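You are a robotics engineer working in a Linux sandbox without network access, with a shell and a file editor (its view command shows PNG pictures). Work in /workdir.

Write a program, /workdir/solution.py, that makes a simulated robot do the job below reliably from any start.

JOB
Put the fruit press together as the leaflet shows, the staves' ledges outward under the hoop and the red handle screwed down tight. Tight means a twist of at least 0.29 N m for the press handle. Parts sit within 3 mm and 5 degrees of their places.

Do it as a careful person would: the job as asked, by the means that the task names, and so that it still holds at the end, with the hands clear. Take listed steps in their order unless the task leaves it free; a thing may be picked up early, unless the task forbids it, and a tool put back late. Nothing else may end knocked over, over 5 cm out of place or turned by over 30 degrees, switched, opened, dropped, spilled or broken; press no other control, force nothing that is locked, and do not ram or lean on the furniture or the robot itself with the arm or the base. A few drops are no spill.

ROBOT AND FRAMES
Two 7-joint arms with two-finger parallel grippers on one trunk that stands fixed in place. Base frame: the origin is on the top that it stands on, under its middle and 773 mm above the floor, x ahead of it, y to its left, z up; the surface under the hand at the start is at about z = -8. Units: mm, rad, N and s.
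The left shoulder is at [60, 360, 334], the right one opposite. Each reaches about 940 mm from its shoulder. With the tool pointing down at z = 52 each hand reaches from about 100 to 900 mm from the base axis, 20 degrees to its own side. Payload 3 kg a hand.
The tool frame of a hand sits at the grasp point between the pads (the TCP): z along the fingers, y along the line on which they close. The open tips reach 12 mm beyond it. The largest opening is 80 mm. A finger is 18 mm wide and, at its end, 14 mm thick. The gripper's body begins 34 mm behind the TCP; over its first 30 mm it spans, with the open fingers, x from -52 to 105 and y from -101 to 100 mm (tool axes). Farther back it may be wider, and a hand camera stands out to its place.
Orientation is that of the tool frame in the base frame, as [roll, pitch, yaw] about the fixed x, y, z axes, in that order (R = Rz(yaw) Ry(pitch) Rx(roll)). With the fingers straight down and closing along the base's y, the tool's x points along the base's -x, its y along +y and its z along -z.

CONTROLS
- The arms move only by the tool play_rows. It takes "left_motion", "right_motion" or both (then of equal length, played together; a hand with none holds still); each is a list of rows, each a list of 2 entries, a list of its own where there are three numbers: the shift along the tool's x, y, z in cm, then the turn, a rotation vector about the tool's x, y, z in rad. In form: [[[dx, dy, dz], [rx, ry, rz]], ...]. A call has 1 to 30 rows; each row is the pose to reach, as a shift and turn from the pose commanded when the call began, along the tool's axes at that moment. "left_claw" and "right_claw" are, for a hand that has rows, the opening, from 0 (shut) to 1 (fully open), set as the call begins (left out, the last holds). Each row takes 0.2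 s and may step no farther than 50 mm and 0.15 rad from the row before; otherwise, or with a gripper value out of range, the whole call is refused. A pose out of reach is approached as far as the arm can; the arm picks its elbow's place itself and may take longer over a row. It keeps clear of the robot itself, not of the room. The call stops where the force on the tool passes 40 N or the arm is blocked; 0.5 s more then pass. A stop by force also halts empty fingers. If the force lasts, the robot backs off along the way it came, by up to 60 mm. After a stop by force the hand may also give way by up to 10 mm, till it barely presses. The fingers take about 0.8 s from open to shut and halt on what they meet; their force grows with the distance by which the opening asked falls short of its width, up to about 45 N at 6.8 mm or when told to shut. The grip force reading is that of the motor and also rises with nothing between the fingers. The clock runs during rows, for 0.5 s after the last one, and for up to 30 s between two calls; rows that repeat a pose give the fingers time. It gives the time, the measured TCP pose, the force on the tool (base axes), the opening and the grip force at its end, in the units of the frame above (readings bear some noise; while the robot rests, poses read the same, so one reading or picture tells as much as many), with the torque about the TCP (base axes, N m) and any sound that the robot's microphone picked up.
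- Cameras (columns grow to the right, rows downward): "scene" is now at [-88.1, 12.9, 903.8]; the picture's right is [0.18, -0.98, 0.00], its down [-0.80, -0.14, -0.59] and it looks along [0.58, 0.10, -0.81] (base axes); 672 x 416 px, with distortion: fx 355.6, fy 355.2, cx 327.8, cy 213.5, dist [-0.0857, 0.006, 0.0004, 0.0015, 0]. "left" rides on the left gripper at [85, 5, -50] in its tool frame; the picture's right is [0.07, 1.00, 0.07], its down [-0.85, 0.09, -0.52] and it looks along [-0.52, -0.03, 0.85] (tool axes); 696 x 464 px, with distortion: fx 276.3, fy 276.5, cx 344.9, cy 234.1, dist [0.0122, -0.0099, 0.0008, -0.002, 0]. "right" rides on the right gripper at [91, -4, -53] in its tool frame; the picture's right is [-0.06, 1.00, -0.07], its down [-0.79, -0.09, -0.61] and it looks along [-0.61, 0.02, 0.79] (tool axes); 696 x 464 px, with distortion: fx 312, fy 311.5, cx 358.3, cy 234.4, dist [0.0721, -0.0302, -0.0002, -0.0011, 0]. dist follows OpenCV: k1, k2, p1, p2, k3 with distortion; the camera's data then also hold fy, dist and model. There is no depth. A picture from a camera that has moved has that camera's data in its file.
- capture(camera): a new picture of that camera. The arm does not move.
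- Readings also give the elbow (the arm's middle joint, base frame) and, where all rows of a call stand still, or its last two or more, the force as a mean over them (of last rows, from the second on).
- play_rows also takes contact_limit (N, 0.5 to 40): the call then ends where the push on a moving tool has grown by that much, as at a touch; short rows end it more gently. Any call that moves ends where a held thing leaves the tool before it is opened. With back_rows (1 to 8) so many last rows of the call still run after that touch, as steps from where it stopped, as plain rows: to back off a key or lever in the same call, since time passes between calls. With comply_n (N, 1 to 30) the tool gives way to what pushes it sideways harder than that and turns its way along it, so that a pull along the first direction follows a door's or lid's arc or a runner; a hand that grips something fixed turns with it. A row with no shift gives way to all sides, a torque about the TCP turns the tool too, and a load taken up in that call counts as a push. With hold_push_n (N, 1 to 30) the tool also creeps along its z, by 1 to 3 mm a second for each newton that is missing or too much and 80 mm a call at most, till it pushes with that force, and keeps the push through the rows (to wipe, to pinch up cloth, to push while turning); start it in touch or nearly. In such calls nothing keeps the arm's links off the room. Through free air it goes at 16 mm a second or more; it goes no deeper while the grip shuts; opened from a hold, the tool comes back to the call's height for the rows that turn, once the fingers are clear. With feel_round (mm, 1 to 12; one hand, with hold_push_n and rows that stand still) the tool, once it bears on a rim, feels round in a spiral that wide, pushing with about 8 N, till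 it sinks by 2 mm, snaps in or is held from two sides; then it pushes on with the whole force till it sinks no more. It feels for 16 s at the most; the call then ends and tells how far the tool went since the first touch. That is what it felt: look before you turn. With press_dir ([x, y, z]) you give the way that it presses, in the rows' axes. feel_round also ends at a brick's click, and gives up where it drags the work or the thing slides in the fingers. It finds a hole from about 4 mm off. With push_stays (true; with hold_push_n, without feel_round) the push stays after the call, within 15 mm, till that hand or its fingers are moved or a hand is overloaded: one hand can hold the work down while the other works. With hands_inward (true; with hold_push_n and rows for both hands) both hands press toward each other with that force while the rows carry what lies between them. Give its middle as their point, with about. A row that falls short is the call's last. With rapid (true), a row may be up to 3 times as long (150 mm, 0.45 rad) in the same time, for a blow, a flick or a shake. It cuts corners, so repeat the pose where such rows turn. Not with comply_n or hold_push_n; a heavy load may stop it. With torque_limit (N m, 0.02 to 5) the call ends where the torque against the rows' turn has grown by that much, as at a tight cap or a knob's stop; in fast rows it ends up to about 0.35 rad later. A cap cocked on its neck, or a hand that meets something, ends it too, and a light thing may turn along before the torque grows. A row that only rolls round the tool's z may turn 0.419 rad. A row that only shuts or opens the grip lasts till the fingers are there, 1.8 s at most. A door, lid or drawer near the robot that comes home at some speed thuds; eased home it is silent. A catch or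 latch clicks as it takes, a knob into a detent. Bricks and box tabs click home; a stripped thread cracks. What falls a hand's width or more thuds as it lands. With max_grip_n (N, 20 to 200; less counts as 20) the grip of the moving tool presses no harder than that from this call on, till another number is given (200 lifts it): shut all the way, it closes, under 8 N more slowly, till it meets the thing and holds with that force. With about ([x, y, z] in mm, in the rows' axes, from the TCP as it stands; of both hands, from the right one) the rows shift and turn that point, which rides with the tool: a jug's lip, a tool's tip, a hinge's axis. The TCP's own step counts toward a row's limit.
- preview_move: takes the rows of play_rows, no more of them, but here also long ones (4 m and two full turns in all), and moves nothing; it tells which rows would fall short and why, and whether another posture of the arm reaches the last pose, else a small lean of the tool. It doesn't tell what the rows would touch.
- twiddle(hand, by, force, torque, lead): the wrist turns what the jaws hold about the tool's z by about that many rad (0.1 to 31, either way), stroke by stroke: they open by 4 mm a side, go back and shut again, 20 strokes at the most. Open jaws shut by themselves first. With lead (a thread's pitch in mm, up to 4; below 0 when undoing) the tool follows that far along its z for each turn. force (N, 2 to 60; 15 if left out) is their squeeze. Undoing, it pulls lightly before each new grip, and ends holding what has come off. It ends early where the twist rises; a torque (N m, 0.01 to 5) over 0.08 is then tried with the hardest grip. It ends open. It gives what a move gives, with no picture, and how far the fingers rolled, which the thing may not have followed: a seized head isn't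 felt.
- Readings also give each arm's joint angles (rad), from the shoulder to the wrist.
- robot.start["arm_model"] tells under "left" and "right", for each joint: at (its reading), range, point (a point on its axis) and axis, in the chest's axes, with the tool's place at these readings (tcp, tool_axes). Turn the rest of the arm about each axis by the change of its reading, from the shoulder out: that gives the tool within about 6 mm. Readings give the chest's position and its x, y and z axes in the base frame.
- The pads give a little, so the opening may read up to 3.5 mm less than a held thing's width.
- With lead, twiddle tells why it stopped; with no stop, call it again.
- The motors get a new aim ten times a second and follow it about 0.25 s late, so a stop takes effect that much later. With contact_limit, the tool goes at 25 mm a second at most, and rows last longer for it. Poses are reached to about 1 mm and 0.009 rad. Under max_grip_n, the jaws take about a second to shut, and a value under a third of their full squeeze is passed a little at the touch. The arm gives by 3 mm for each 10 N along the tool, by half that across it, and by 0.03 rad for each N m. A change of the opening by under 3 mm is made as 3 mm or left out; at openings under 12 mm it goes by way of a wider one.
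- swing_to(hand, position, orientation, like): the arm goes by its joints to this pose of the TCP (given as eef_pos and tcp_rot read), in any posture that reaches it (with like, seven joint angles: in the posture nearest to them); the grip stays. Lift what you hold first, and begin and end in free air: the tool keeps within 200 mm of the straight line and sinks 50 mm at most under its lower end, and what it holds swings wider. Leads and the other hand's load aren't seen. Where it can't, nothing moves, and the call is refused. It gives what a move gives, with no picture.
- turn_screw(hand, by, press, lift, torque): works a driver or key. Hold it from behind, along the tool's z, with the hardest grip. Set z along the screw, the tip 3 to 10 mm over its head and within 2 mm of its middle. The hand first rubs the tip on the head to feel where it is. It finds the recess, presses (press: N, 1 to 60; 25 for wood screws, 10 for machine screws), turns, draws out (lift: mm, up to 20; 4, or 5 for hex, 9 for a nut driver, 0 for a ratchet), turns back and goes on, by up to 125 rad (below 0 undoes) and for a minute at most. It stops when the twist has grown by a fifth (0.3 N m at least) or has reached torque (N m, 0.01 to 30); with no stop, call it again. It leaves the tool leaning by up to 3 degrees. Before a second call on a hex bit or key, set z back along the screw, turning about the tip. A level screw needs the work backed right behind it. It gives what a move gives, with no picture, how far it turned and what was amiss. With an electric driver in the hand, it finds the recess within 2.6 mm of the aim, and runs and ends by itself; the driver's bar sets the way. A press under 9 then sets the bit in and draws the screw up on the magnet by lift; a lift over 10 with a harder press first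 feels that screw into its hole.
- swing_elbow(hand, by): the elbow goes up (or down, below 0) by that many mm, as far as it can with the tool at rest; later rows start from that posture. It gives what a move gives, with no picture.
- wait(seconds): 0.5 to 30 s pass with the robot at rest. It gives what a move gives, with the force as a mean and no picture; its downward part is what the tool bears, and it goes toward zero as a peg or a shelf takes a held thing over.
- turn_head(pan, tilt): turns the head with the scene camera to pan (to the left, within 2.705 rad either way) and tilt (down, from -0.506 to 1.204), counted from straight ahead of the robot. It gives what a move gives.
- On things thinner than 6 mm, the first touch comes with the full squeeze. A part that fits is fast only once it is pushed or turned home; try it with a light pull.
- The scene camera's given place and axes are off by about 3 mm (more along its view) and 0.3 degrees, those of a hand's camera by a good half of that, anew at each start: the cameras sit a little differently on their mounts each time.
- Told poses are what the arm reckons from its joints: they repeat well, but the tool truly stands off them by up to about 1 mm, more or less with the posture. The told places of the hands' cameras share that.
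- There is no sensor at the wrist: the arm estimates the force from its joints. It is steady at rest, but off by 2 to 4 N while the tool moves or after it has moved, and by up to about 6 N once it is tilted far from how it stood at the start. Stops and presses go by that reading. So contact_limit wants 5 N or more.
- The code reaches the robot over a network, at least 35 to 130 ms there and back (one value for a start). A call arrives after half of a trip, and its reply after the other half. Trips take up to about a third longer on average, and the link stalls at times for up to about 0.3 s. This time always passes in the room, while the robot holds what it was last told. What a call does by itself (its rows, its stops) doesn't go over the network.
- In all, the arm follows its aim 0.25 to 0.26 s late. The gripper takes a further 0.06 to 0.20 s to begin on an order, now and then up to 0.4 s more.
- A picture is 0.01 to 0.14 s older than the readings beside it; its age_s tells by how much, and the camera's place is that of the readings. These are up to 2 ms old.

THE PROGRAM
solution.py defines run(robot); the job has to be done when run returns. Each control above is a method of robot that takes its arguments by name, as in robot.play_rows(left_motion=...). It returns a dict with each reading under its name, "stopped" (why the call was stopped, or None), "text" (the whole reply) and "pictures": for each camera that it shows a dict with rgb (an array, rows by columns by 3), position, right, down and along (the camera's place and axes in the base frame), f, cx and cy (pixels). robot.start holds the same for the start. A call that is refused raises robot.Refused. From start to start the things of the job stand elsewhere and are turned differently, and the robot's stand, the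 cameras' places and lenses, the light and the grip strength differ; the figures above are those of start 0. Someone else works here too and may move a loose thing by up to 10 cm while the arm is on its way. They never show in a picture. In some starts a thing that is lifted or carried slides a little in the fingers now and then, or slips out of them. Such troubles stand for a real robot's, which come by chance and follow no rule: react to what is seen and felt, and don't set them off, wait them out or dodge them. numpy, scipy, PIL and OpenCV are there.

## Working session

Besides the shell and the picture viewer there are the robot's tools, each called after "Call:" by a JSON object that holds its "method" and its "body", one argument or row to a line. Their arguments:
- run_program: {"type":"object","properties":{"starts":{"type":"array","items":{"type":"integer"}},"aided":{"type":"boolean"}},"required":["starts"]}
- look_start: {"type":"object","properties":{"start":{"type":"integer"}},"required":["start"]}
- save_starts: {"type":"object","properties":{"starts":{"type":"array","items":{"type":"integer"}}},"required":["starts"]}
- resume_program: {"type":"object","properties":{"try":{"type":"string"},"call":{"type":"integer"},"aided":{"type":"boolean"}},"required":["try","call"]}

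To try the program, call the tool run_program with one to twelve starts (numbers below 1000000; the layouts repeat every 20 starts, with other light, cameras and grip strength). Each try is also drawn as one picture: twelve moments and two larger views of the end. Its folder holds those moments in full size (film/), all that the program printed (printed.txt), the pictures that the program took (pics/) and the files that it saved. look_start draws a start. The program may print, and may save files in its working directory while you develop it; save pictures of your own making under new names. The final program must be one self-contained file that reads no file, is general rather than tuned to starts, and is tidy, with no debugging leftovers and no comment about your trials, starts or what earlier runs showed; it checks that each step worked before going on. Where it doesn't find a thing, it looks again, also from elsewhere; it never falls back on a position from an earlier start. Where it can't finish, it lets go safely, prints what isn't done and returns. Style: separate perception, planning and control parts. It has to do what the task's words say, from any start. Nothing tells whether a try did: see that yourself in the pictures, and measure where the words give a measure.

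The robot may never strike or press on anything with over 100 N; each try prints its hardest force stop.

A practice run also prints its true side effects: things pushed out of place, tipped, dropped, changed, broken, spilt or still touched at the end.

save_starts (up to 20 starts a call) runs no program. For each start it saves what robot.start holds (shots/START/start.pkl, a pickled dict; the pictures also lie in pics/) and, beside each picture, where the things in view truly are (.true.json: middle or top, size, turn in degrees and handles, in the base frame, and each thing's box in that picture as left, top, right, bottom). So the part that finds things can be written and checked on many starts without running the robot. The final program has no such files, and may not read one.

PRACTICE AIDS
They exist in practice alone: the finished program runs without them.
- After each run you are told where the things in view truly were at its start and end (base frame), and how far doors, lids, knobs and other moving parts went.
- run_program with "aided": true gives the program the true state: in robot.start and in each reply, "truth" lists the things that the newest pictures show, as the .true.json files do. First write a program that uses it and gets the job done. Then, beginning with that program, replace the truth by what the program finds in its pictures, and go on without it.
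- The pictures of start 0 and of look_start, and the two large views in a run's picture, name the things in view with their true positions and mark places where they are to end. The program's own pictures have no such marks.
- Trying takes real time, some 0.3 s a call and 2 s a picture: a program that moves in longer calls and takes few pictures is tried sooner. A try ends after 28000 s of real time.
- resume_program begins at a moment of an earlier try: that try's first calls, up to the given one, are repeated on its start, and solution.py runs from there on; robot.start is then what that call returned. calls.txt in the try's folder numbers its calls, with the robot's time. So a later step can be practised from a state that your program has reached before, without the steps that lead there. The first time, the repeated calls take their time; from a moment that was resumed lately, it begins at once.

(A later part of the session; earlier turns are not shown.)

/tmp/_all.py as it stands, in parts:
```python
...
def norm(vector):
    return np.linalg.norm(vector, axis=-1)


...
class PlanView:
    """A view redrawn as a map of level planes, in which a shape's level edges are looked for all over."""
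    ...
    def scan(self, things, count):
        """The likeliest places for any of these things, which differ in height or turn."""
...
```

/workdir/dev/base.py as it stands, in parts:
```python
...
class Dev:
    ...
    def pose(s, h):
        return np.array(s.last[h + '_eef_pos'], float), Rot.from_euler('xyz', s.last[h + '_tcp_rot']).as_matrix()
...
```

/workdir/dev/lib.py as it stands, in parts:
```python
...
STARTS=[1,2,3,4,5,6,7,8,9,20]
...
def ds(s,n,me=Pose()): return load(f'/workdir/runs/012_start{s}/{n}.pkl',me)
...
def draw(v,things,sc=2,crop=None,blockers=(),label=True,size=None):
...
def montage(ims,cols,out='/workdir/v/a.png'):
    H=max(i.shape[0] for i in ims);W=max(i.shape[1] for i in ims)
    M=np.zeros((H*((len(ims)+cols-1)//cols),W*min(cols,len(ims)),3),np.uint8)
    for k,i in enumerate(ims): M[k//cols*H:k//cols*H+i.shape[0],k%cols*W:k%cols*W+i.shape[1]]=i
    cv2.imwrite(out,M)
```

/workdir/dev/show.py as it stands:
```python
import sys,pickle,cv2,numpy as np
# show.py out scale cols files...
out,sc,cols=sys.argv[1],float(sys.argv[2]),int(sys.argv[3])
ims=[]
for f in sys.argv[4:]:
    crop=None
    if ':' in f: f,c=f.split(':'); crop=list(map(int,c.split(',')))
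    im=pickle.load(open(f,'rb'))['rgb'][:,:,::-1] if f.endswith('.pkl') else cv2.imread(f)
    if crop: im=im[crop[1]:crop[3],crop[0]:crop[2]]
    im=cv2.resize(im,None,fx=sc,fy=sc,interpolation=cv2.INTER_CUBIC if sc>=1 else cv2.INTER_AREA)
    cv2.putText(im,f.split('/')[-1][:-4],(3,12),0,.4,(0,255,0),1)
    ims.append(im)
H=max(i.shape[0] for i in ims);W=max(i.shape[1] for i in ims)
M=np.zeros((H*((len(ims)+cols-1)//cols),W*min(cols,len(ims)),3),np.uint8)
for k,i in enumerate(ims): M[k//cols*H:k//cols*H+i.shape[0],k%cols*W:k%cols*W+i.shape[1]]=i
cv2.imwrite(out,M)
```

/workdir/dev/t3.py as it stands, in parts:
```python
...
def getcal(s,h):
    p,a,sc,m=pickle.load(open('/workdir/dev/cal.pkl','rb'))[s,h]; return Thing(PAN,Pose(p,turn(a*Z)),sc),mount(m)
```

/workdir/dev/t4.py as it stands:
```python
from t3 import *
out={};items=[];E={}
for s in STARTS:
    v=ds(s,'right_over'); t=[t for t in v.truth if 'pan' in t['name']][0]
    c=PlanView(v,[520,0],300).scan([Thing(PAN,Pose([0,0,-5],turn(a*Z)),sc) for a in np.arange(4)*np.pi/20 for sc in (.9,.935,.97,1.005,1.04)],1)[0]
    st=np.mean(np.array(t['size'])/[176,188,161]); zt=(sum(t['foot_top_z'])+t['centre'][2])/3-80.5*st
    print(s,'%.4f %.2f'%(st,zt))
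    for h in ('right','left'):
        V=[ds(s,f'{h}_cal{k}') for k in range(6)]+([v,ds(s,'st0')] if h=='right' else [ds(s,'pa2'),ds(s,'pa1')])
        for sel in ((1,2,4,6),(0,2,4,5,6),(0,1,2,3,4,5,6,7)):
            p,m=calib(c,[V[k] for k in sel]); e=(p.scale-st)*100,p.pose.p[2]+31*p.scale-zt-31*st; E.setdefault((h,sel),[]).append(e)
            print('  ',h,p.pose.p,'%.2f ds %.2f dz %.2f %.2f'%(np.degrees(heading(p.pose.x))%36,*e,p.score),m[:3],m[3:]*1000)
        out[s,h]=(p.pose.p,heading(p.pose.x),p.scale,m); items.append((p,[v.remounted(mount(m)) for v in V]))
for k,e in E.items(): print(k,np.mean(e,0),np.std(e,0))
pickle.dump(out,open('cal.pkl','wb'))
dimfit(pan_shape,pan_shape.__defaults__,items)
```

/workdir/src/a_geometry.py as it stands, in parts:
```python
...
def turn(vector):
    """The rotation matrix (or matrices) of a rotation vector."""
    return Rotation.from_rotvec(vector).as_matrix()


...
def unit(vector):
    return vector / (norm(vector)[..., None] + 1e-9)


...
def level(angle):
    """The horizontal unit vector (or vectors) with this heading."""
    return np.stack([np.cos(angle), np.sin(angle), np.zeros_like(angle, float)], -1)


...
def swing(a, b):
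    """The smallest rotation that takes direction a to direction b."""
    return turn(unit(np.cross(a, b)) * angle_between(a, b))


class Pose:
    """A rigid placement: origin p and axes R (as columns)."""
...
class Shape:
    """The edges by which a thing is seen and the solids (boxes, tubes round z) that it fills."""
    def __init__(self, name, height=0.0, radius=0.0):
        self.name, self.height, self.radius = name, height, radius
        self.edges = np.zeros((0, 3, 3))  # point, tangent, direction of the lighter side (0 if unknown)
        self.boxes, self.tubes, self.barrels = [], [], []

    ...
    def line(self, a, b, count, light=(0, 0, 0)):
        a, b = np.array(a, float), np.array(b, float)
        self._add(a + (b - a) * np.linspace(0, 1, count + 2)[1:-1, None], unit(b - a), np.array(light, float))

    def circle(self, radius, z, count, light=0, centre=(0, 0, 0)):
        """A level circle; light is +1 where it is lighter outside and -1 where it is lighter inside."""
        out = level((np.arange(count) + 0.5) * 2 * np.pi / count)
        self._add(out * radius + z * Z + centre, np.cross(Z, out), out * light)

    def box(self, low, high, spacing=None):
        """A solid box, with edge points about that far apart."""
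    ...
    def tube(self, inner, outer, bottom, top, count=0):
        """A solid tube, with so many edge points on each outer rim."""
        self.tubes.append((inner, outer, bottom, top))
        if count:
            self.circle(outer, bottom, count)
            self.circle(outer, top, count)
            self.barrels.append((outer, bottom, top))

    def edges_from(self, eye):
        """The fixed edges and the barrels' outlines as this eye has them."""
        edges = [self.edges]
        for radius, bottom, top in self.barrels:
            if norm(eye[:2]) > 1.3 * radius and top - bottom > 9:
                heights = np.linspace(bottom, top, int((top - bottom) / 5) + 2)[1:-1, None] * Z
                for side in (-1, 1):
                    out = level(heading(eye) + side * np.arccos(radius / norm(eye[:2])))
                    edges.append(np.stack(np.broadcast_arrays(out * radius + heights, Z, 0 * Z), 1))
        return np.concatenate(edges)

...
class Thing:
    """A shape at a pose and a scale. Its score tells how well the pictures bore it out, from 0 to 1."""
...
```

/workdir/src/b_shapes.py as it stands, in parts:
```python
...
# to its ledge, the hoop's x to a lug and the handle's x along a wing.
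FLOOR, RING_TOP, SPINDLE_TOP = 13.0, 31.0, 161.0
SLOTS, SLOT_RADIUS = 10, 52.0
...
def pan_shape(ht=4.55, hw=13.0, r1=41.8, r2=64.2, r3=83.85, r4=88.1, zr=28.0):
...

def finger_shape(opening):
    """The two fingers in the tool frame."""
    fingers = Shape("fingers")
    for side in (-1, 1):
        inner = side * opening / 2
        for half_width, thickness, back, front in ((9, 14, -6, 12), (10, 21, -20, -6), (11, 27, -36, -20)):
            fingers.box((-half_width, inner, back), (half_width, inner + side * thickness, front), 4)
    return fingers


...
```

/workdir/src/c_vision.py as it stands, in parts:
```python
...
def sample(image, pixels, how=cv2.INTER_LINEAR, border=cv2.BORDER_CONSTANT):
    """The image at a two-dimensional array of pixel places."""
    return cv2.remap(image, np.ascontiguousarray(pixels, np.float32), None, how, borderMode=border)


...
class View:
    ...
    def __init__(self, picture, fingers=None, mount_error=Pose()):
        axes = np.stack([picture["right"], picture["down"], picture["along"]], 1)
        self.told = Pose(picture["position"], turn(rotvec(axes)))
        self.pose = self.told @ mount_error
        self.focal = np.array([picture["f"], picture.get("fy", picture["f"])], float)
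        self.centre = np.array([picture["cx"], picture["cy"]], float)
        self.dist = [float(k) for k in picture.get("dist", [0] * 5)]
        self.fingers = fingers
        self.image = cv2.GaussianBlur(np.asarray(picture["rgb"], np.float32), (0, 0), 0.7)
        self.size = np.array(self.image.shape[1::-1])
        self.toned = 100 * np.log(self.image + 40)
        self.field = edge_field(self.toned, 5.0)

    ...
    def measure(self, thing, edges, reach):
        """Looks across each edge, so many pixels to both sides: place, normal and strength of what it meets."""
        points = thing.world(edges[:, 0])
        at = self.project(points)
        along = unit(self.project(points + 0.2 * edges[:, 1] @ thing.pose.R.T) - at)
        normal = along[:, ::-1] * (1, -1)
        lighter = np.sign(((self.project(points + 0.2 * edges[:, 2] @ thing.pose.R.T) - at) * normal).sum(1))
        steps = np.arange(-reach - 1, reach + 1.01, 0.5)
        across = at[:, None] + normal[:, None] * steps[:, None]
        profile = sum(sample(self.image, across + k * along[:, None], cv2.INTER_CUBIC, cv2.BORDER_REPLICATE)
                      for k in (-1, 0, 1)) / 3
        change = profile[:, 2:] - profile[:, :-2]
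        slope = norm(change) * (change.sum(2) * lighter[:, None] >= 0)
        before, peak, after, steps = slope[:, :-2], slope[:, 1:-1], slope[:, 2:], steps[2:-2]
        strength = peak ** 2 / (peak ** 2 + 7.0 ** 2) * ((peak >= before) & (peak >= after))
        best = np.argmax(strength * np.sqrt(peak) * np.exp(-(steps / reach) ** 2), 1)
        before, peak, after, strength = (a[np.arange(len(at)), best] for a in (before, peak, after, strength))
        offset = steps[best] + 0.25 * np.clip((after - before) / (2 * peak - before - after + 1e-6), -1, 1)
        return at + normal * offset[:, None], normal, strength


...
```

View /workdir/v/a.png

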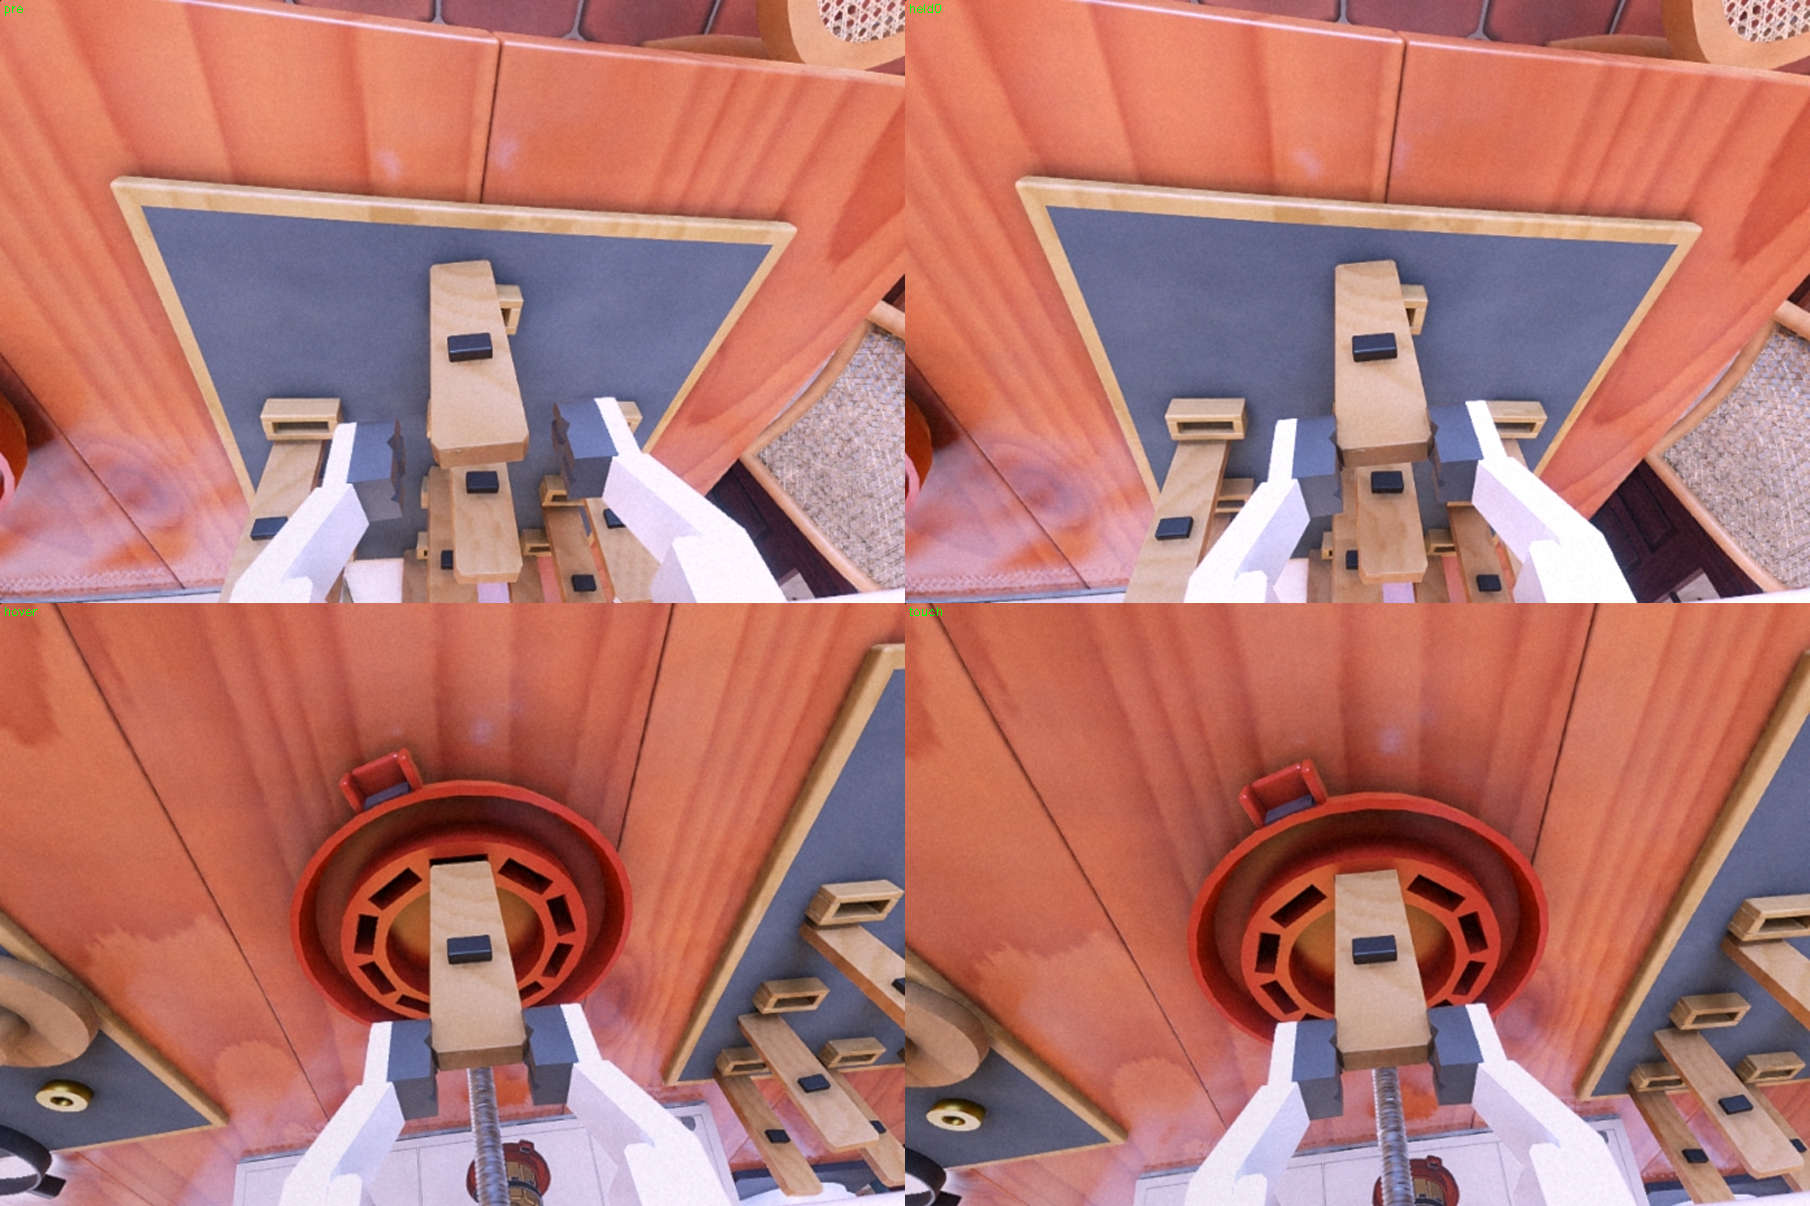

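```bash
cd /workdir; python3 - <<'E'
import re
s=open('src/c_vision.py').read()
s=s.replace('''        self.image = cv2.GaussianBlur(np.asarray(picture["rgb"], np.float32), (0, 0), 0.7)
''','''        rgb = np.asarray(picture["rgb"], np.float32)
        self.image = cv2.GaussianBlur(rgb, (0, 0), 0.7)
        self.light = cv2.GaussianBlur((rgb / 255) ** 2.2, (0, 0), 0.7)  # blur does not shift edges in linear light
''')
s=s.replace("profile = sum(sample(self.image,","profile = sum(sample(self.light,")
s=s.replace('''        strength = peak ** 2 / (peak ** 2 + 7.0 ** 2) * ((peak >= before) & (peak >= after))
        best = np.argmax(strength * np.sqrt(peak) * np.exp(-(steps / reach) ** 2), 1)
''','''        contrast = peak / np.sqrt(norm(profile[:, 2:-2]) + 0.005)
        strength = contrast ** 2 / (contrast ** 2 + 0.045 ** 2) * ((peak >= before) & (peak >= after))
        best = np.argmax(strength * np.sqrt(contrast) * np.exp(-(steps / reach) ** 2), 1)
''')
open('src/c_vision.py','w').write(s)
s=open('src/b_shapes.py').read()
s=s.replace("13.0, 31.0, 161.0","12.0, 30.0, 161.0")
s=re.sub(r"def pan_shape\(.*","def pan_shape(ht=4.82, hw=13.32, r1=41.95, r2=64.0, r3=83.85, r4=87.9, zr=28.0):",s)
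open('src/b_shapes.py','w').write(s)
E
cd dev; python3 t4.py | tail -9; cd ..; python3 dev/show.py v/a.png 1.6 4 $(for n in plate b1 w h; do for k in pre hov; do echo runs/007_start0/${n}_$k.pkl:210,140,510,440; done; done) runs/007_start0/{plate,b2,w}_done.pkl:210,140,510,440 runs/007_start0/h_on.pkl:210,140,510,440
```

```text
('right', (1, 2, 4, 6)) [-0.25  0.13] [0.23 0.51]
('right', (0, 2, 4, 5, 6)) [-0.22 -0.05] [0.28 0.56]
('right', (0, 1, 2, 3, 4, 5, 6, 7)) [-0.1  -0.14] [0.2  0.42]
('left', (1, 2, 4, 6)) [-0.09 -0.09] [0.21 0.44]
('left', (0, 2, 4, 5, 6)) [-0.12 -0.01] [0.12 0.26]
('left', (0, 1, 2, 3, 4, 5, 6, 7)) [-0.12 -0.01] [0.11 0.27]
3 {'ht': 4.83, 'hw': 13.29, 'r1': 41.86, 'r2': 63.96, 'r3': 83.83, 'r4': 87.92, 'zr': 27.94}
2 {'ht': 4.83, 'hw': 13.29, 'r1': 41.87, 'r2': 63.96, 'r3': 83.82, 'r4': 87.93, 'zr': 27.98}
1.5 {'ht': 4.83, 'hw': 13.3, 'r1': 41.87, 'r2': 63.96, 'r3': 83.82, 'r4': 87.92, 'zr': 27.99}
```

View /workdir/v/a.png

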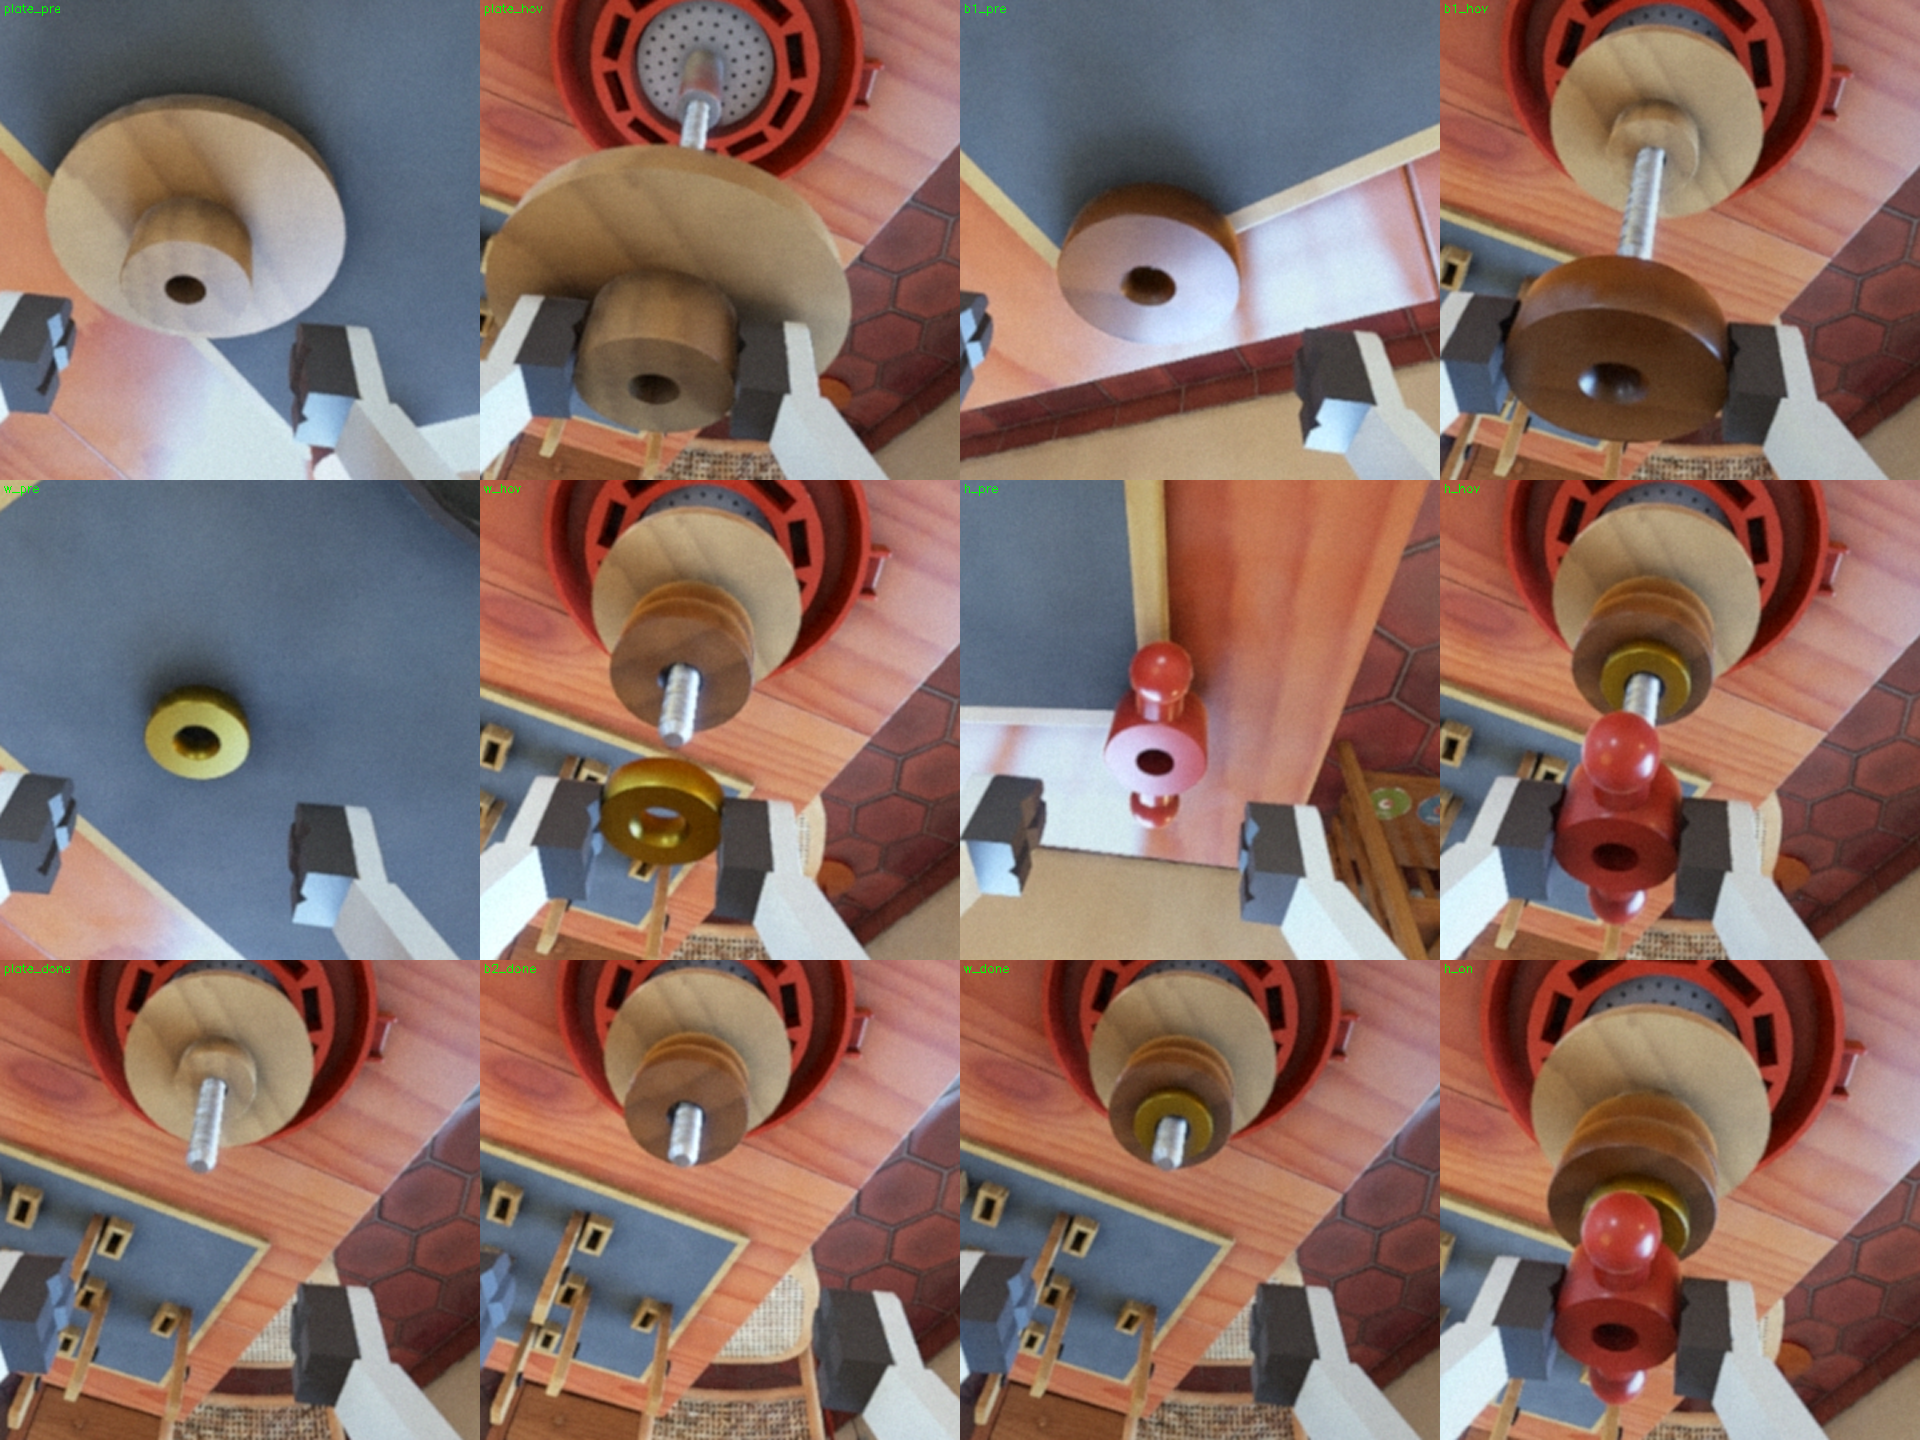

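```bash
cd /workdir; python3 - <<'E'
s=open('src/a_geometry.py').read()
s=s.replace("self.boxes, self.tubes, self.barrels = [], [], []","self.boxes, self.tubes, self.barrels, self.balls = [], [], [], []")
s=s.replace('''    def edges_from(self, eye):
        """The fixed edges and the barrels' outlines as this eye has them."""
        edges = [self.edges]
''','''    def ball(self, centre, radius):
        self.balls.append((centre, radius))
        self.box(centre - 0.6 * radius, centre + 0.6 * radius)

    def edges_from(self, eye):
        """The fixed edges, and the outlines of balls and barrels as this eye has them."""
        edges = [self.edges]
        for centre, radius in self.balls:
            sight = unit(eye - centre)
            out = level(np.arange(16) * np.pi / 8) @ swing(Z, sight).T
            edges.append(np.stack([centre + radius * out, np.cross(sight, out), 0 * out], 1))
''')
open('src/a_geometry.py','w').write(s)
s=open('src/b_shapes.py').read()
s=s.replace("def finger_shape","""def stave_shape(ht=4.5, hw=13.0, H=90.0, tw=11.0, lw=7.0, lx=9.5, l0=53.0, l1=60.0):
    stave = Shape("stave", 90.0, 15.0)
    stave.box((-ht, -hw, 0), (ht, hw, H - 5))
    stave.box((-ht, -tw, 0), (ht, tw, H))
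    stave.box((0, -lw, l0), (lx, lw, l1))
    for side in (-1, 1):
        for z in (0, H):
            stave.line((side * ht, -tw, z), (side * ht, tw, z), 8)
        for x in (-ht, ht):
            stave.line((x, side * hw, 1), (x, side * hw, H - 4), 18)
        stave.line((-ht, side * tw, H), (ht, side * tw, H), 2)
        for x in (ht, lx):
            stave.line((x, side * lw, l0), (x, side * lw, l1), 1, side * Y)
        for z in (l0, l1):
            stave.line((ht, side * lw, z), (lx, side * lw, z), 1, side * Y)
    for x in (ht, lx):
        stave.line((x, -lw, l0), (x, lw, l0), 5, -Z)
    stave.line((ht, -lw, l1), (ht, lw, l1), 5, Z)
    return stave


def round_shape(name, hole, *steps):
    \"\"\"A part that goes on the spindle: its hole's radius, then radius and top of each step from below.\"\"\"
    part, bottom = Shape(name, steps[-1][1], steps[0][0]), 0.0
    for radius, top in steps:
        part.tube(hole, radius, bottom, top, int(16 + radius))
        bottom = top
    part.circle(hole, 0, 16)
    part.circle(hole, part.height, 16)
    return part


def drain_shape(hole=5.5, r=40.0, h=3.5, r2=11.0, H=62.0):
    return round_shape("drain plate", hole, (r, h), (r2, H))


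def plate_shape(hole=5.5, r=45.0, h=10.0, r2=17.0, H=30.0):
    return round_shape("pressing plate", hole, (r, h), (r2, H))


def block_shape(hole=7.5, r=25.0, h=14.0):
    return round_shape("block", hole, (r, h))


def washer_shape(hole=6.5, r=15.0, h=7.0):
    return round_shape("washer", hole, (r, h))


def handle_shape(hole=5.3, r=14.0, h=20.0, bx=26.0, bz=10.0, br=8.0):
    handle = round_shape("handle", hole, (r, h))
    handle.radius = bx + br
    for side in (-1, 1):
        handle.ball(np.array([side * bx, 0, bz]), br)
    handle.box((-bx, -5, bz - 5), (bx, 5, bz + 5))
    return handle


def hoop_shape(ri=58.5, ro=62.5, h=14.0, lx=84.0, lw=6.0, l0=0.0, l1=14.0):
    hoop = Shape("hoop", h, lx)
    hoop.tube(ri, ro, 0, h, 70)
    for z in (0, h):
        hoop.circle(ri, z, 70)
    for side in (-1, 1):
        hoop.box((side * (ro - 1), -lw, l0), (side * lx, lw, l1), 3)
    return hoop


def finger_shape""")
s+="""STAVE, HOOP, HANDLE = stave_shape(), hoop_shape(), handle_shape()
DRAIN, PLATE, BLOCK, WASHER = drain_shape(), plate_shape(), block_shape(), washer_shape()


"""
open('src/b_shapes.py','w').write(s)
E
cd dev; cat > t6.py <<'E'
from t3 import *
ims=[];out={}
for s in STARTS:
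    pan,m=getcal(s,'left'); V=[ds(s,f'pa{k}',m) for k in range(3)]; sc=pan.scale; z0=pan.pose.p[2]
    t0=time.time(); PV=[PlanView(v,pan.pose.p+[0,330,0],340) for v in V]; found=[]
    for sh in (DRAIN,PLATE,BLOCK,WASHER,HANDLE,HOOP):
        yaws=np.arange(12)*np.pi/12 if sh in(HANDLE,HOOP) else [0]
        c=sorted([t for pv in PV for t in pv.scan([Thing(sh,Pose([0,0,z0+6],turn(a*Z)),sc) for a in yaws],4)],key=lambda t:-t.score)
        r=[];seen=[]
        for t in c:
            if len(seen)>=4 or any(norm(t.pose.p-q)<10 for q in seen): continue
            seen.append(t.pose.p); f=fit(t,V,[7,7,7,.22,.22,.2*(len(yaws)>1)]); f.s0=t.score; r.append(f)
        r.sort(key=lambda t:-t.score); n=1+(sh is BLOCK); found+=r[:n]
        print(s,sh.name[:6],' | '.join('%.2f(%.2f) %s t%.0f'%(f.score,f.s0,(f.middle*[1,1,0]+[0,0,f.pose.p[2]-z0]).round(0),np.degrees(f.tilt)) for f in r[:n+2]))
    print(time.time()-t0); out[s]=[(t.shape.name,t.pose.p,t.pose.R) for t in found]
    ims+=[draw(V[1 if t.pose.p[0]>pan.pose.p[0] else 0],[t],crop=t.shape.radius*.9+14,size=180,label=2) for t in found]
montage([ims[j*7+i] for i in range(7) for j in range(10)],10); pickle.dump(out,open('parts.pkl','wb'))
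E
python3 t6.py
```

```text
1 drain  0.78(0.89) [672. 335.   8.] t0 | 0.31(0.43) [852. 508.  12.] t14 | 0.31(0.46) [846. 289.  13.] t6
1 pressi 0.79(0.90) [581. 223.   8.] t1 | 0.26(0.40) [676. 339.   3.] t16 | 0.22(0.34) [851. 364.   3.] t14
1 block 0.72(0.85) [741. 242.   7.] t2 | 0.70(0.76) [770. 462.  -1.] t3 | 0.25(0.57) [583. 219.  13.] t14 | 0.07(0.47) [805.  38.   0.] t10
1 washer 0.73(0.87) [323. 279.  -1.] t1 | 0.42(0.63) [779. 342.  15.] t10 | 0.25(0.59) [690. 357.   2.] t15
1 handle 0.48(0.73) [778. 341.   5.] t2 | 0.39(0.78) [327. 280.  -8.] t5 | 0.35(0.90) [325. 279.  -1.] t16
1 hoop 0.51(0.60) [521. 347.   3.] t6 | 0.36(0.32) [596.   7.   9.] t17 | 0.33(0.33) [579.  -4.  10.] t1
3.6969666481018066
2 drain  0.77(0.88) [534. 298.   8.] t0 | 0.30(0.39) [497. 211.  12.] t9 | 0.26(0.40) [759. 477.  13.] t10
2 pressi 0.79(0.92) [500. 207.   9.] t1 | 0.29(0.45) [533. 303.   6.] t12 | 0.23(0.37) [282. 102.  -1.] t12
2 block 0.75(0.87) [657. 225.   8.] t2 | 0.71(0.83) [637. 141.   8.] t1 | 0.39(0.54) [285. 112.  16.] t29 | 0.30(0.58) [503. 205.  13.] t23
2 washer 0.78(0.87) [394. 147.   0.] t11 | 0.50(0.66) [612. 418.  10.] t10 | 0.31(0.66) [548. 322.  -1.] t9
2 handle 0.52(0.89) [394. 146.  -8.] t13 | 0.43(0.74) [612. 416.  -2.] t3 | 0.22(0.72) [548. 318.  -4.] t6
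2 hoop 0.66(0.71) [387. 367.   6.] t6 | 0.47(0.34) [466. -32.  13.] t3 | 0.41(0.29) [482. -15.  18.] t10
3.817953586578369
3 drain  0.76(0.88) [580. 394.   9.] t0 | 0.36(0.39) [654. 590.   9.] t12 | 0.33(0.37) [465. 286.  18.] t3
3 pressi 0.77(0.87) [466. 282.   9.] t1 | 0.30(0.38) [579. 399.   6.] t9 | 0.29(0.43) [578. 389.   5.] t3
3 block 0.75(0.95) [641. 318.   8.] t2 | 0.73(0.89) [643. 248.   8.] t2 | 0.38(0.55) [305. 213.  15.] t20 | 0.30(0.61) [463. 280.  13.] t17
3 washer 0.78(0.88) [398. 299.   8.] t4 | 0.53(0.66) [718. 501.  -6.] t9 | 0.26(0.66) [592. 414.   7.] t8
3 handle 0.51(0.89) [395. 299.  -4.] t16 | 0.41(0.73) [713. 499.  -5.] t3 | 0.22(0.69) [604. 395.   7.] t5
3 hoop 0.53(0.59) [375. 404.   7.] t5 | 0.40(0.32) [522.  72.  13.] t9 | 0.34(0.32) [501.  70.  12.] t11
3.9328055381774902
4 drain  0.79(0.89) [630. 361.   8.] t0 | 0.22(0.41) [848. 232.   6.] t13 | 0.19(0.41) [845.  79.   5.] t1
4 pressi 0.76(0.86) [611. 187.   9.] t0 | 0.40(0.50) [629. 366.  11.] t14 | 0.31(0.41) [459. 376.   3.] t7
4 block 0.79(0.90) [718. 190.   8.] t2 | 0.79(0.89) [722. 300.   7.] t2 | 0.32(0.59) [613. 188.  14.] t18 | 0.32(0.49) [613. 187.  14.] t14
4 washer 0.79(0.90) [485. 176.   9.] t6 | 0.50(0.66) [718. 397.  16.] t13 | 0.26(0.54) [620. 371.  -1.] t13
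4 handle 0.53(0.92) [485. 176.  -2.] t8 | 0.45(0.72) [718. 397.   6.] t1 | 0.28(0.73) [652. 372.   8.] t16
4 hoop 0.70(0.67) [468. 391.   5.] t5 | 0.42(0.34) [579. -58.  14.] t3 | 0.36(0.33) [596. -46.  15.] t8
3.8326010704040527
5 drain  0.69(0.75) [496. 453.   8.] t0 | 0.20(0.40) [774. 452.   2.] t7 | 0.18(0.43) [784. 239.   7.] t7
5 pressi 0.73(0.85) [497. 307.   9.] t1 | 0.32(0.36) [492. 457.   6.] t7 | 0.31(0.37) [494. 458.   5.] t12
5 block 0.75(0.89) [594. 357.   8.] t2 | 0.74(0.89) [598. 286.   7.] t2 | 0.37(0.47) [582. 358.   5.] t10 | 0.21(0.49) [499. 304.  16.] t20
5 washer 0.73(0.83) [382. 226.   8.] t3 | 0.43(0.72) [575. 509.  15.] t20 | 0.32(0.53) [469. 453.   1.] t18
5 handle 0.50(0.86) [381. 225.  -2.] t16 | 0.42(0.78) [574. 509.   6.] t2 | 0.25(0.56) [267. 151.  14.] t17
5 hoop 0.58(0.69) [383. 383.   6.] t2 | 0.39(0.33) [515.  68.  12.] t4 | 0.34(0.34) [528.  85.  10.] t7
3.4537599086761475
6 drain  0.80(0.82) [641. 320.   9.] t0 | 0.29(0.44) [759. 373.   9.] t14 | 0.27(0.44) [644. 529.   8.] t8
6 pressi 0.77(0.91) [488. 233.   9.] t1 | 0.25(0.37) [249. 162.  10.] t12 | 0.25(0.37) [341. 231.  -0.] t14
6 block 0.80(0.91) [518. 329.   8.] t1 | 0.76(0.86) [641. 183.   8.] t2 | 0.30(0.53) [243. 157.   8.] t14 | 0.29(0.62) [487. 230.  13.] t10
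6 washer 0.80(0.95) [337. 232.   7.] t3 | 0.45(0.67) [593. 453.   8.] t12 | 0.23(0.67) [691. 315.   7.] t9
6 handle 0.57(0.94) [335. 230.  -3.] t18 | 0.39(0.72) [592. 454.  -2.] t6 | 0.20(0.66) [664. 332.   4.] t5
6 hoop 0.51(0.59) [412. 353.   4.] t3 | 0.35(0.32) [507.  33.  -1.] t13 | 0.34(0.33) [496.  28.  10.] t11
3.6752195358276367
7 drain  0.80(0.56) [691. 428.   7.] t10 | 0.27(0.44) [769. 415.   2.] t4 | 0.21(0.51) [401. 294.  10.] t7
7 pressi 0.73(0.84) [540. 267.   9.] t1 | 0.28(0.44) [406. 278.   2.] t11 | 0.27(0.46) [406. 281.   3.] t16
7 block 0.77(0.88) [592. 401.   8.] t2 | 0.76(0.88) [633. 348.   8.] t2 | 0.34(0.56) [294. 160.  12.] t20 | 0.29(0.62) [543. 264.  14.] t10
7 washer 0.88(0.97) [401. 275.   9.] t2 | 0.44(0.61) [592. 511.   8.] t18 | 0.28(0.52) [716. 430.   1.] t14
7 handle 0.60(0.96) [399. 275.  -3.] t8 | 0.39(0.67) [593. 510.   1.] t8 | 0.26(0.55) [708. 429.   3.] t11
7 hoop 0.58(0.63) [404. 389.   5.] t6 | 0.39(0.35) [508.  36.   3.] t9 | 0.38(0.31) [484.  51.  15.] t9
3.727985382080078
8 drain  0.76(0.88) [579. 367.   8.] t0 | 0.30(0.47) [454. 179.   4.] t6 | 0.19(0.46) [445. 198.  12.] t11
8 pressi 0.73(0.82) [569. 167.   8.] t1 | 0.35(0.41) [577. 372.   2.] t8 | 0.27(0.46) [451. 179.   4.] t15
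8 block 0.80(0.88) [686. 245.   6.] t2 | 0.76(0.85) [712. 167.   7.] t1 | 0.38(0.56) [446. 177.   6.] t18 | 0.30(0.59) [570. 166.  15.] t8
8 washer 0.88(0.97) [448. 178.   8.] t4 | 0.50(0.77) [713. 367.  15.] t7 | 0.28(0.57) [576. 374.   4.] t25
8 handle 0.64(0.80) [713. 366.   5.] t3 | 0.63(0.96) [447. 177.  -4.] t8 | 0.28(0.66) [173.  37.   1.] t1
8 hoop 0.69(0.65) [396. 316.   7.] t5 | 0.47(0.35) [522. -39.  15.] t6 | 0.38(0.34) [513. -55.   3.] t10
3.669926166534424
9 drain  0.77(0.87) [536. 477.   8.] t0 | 0.28(0.40) [782. 659.   1.] t8 | 0.18(0.42) [478. 310.  12.] t8
9 pressi 0.78(0.89) [558. 352.   9.] t1 | 0.24(0.37) [361. 443.   7.] t8 | 0.22(0.38) [465. 299.  -2.] t15
9 block 0.77(0.87) [653. 434.   7.] t2 | 0.75(0.87) [670. 372.   7.] t3 | 0.27(0.52) [561. 349.  15.] t22 | 0.26(0.60) [561. 349.  15.] t23
9 washer 0.87(0.95) [461. 298.   8.] t5 | 0.41(0.68) [641. 572.  15.] t9 | 0.38(0.55) [284. 175.  14.] t7
9 handle 0.60(0.96) [460. 296.  -1.] t15 | 0.40(0.62) [303. 186.  16.] t22 | 0.39(0.77) [640. 571.   5.] t2
9 hoop 0.61(0.65) [359. 457.   5.] t4 | 0.46(0.50) [366. 456.   6.] t10 | 0.45(0.33) [545. 121.  16.] t6
3.299318790435791
20 drain  0.76(0.87) [552. 426.   8.] t0 | 0.24(0.44) [801. 583.   2.] t7 | 0.17(0.51) [757. 160.   6.] t7
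20 pressi 0.75(0.86) [528. 292.   9.] t1 | 0.38(0.37) [553. 431.  -5.] t13 | 0.25(0.40) [443. 308.   3.] t16
20 block 0.73(0.86) [667. 306.   7.] t2 | 0.60(0.70) [537. 525.   4.] t13 | 0.49(0.50) [268. 157.  12.] t20 | 0.33(0.61) [529. 291.  17.] t19
20 washer 0.87(0.97) [442. 309.   8.] t2 | 0.45(0.66) [638. 523.  13.] t22 | 0.32(0.59) [254. 152.  15.] t7
20 handle 0.60(0.96) [441. 309.  -3.] t9 | 0.46(0.73) [637. 523.   5.] t4 | 0.30(0.66) [262. 155.  13.] t17
20 hoop 0.59(0.66) [376. 426.   7.] t1 | 0.57(0.62) [377. 426.   8.] t6 | 0.45(0.35) [565.  48.  14.] t4
3.5114407539367676
```

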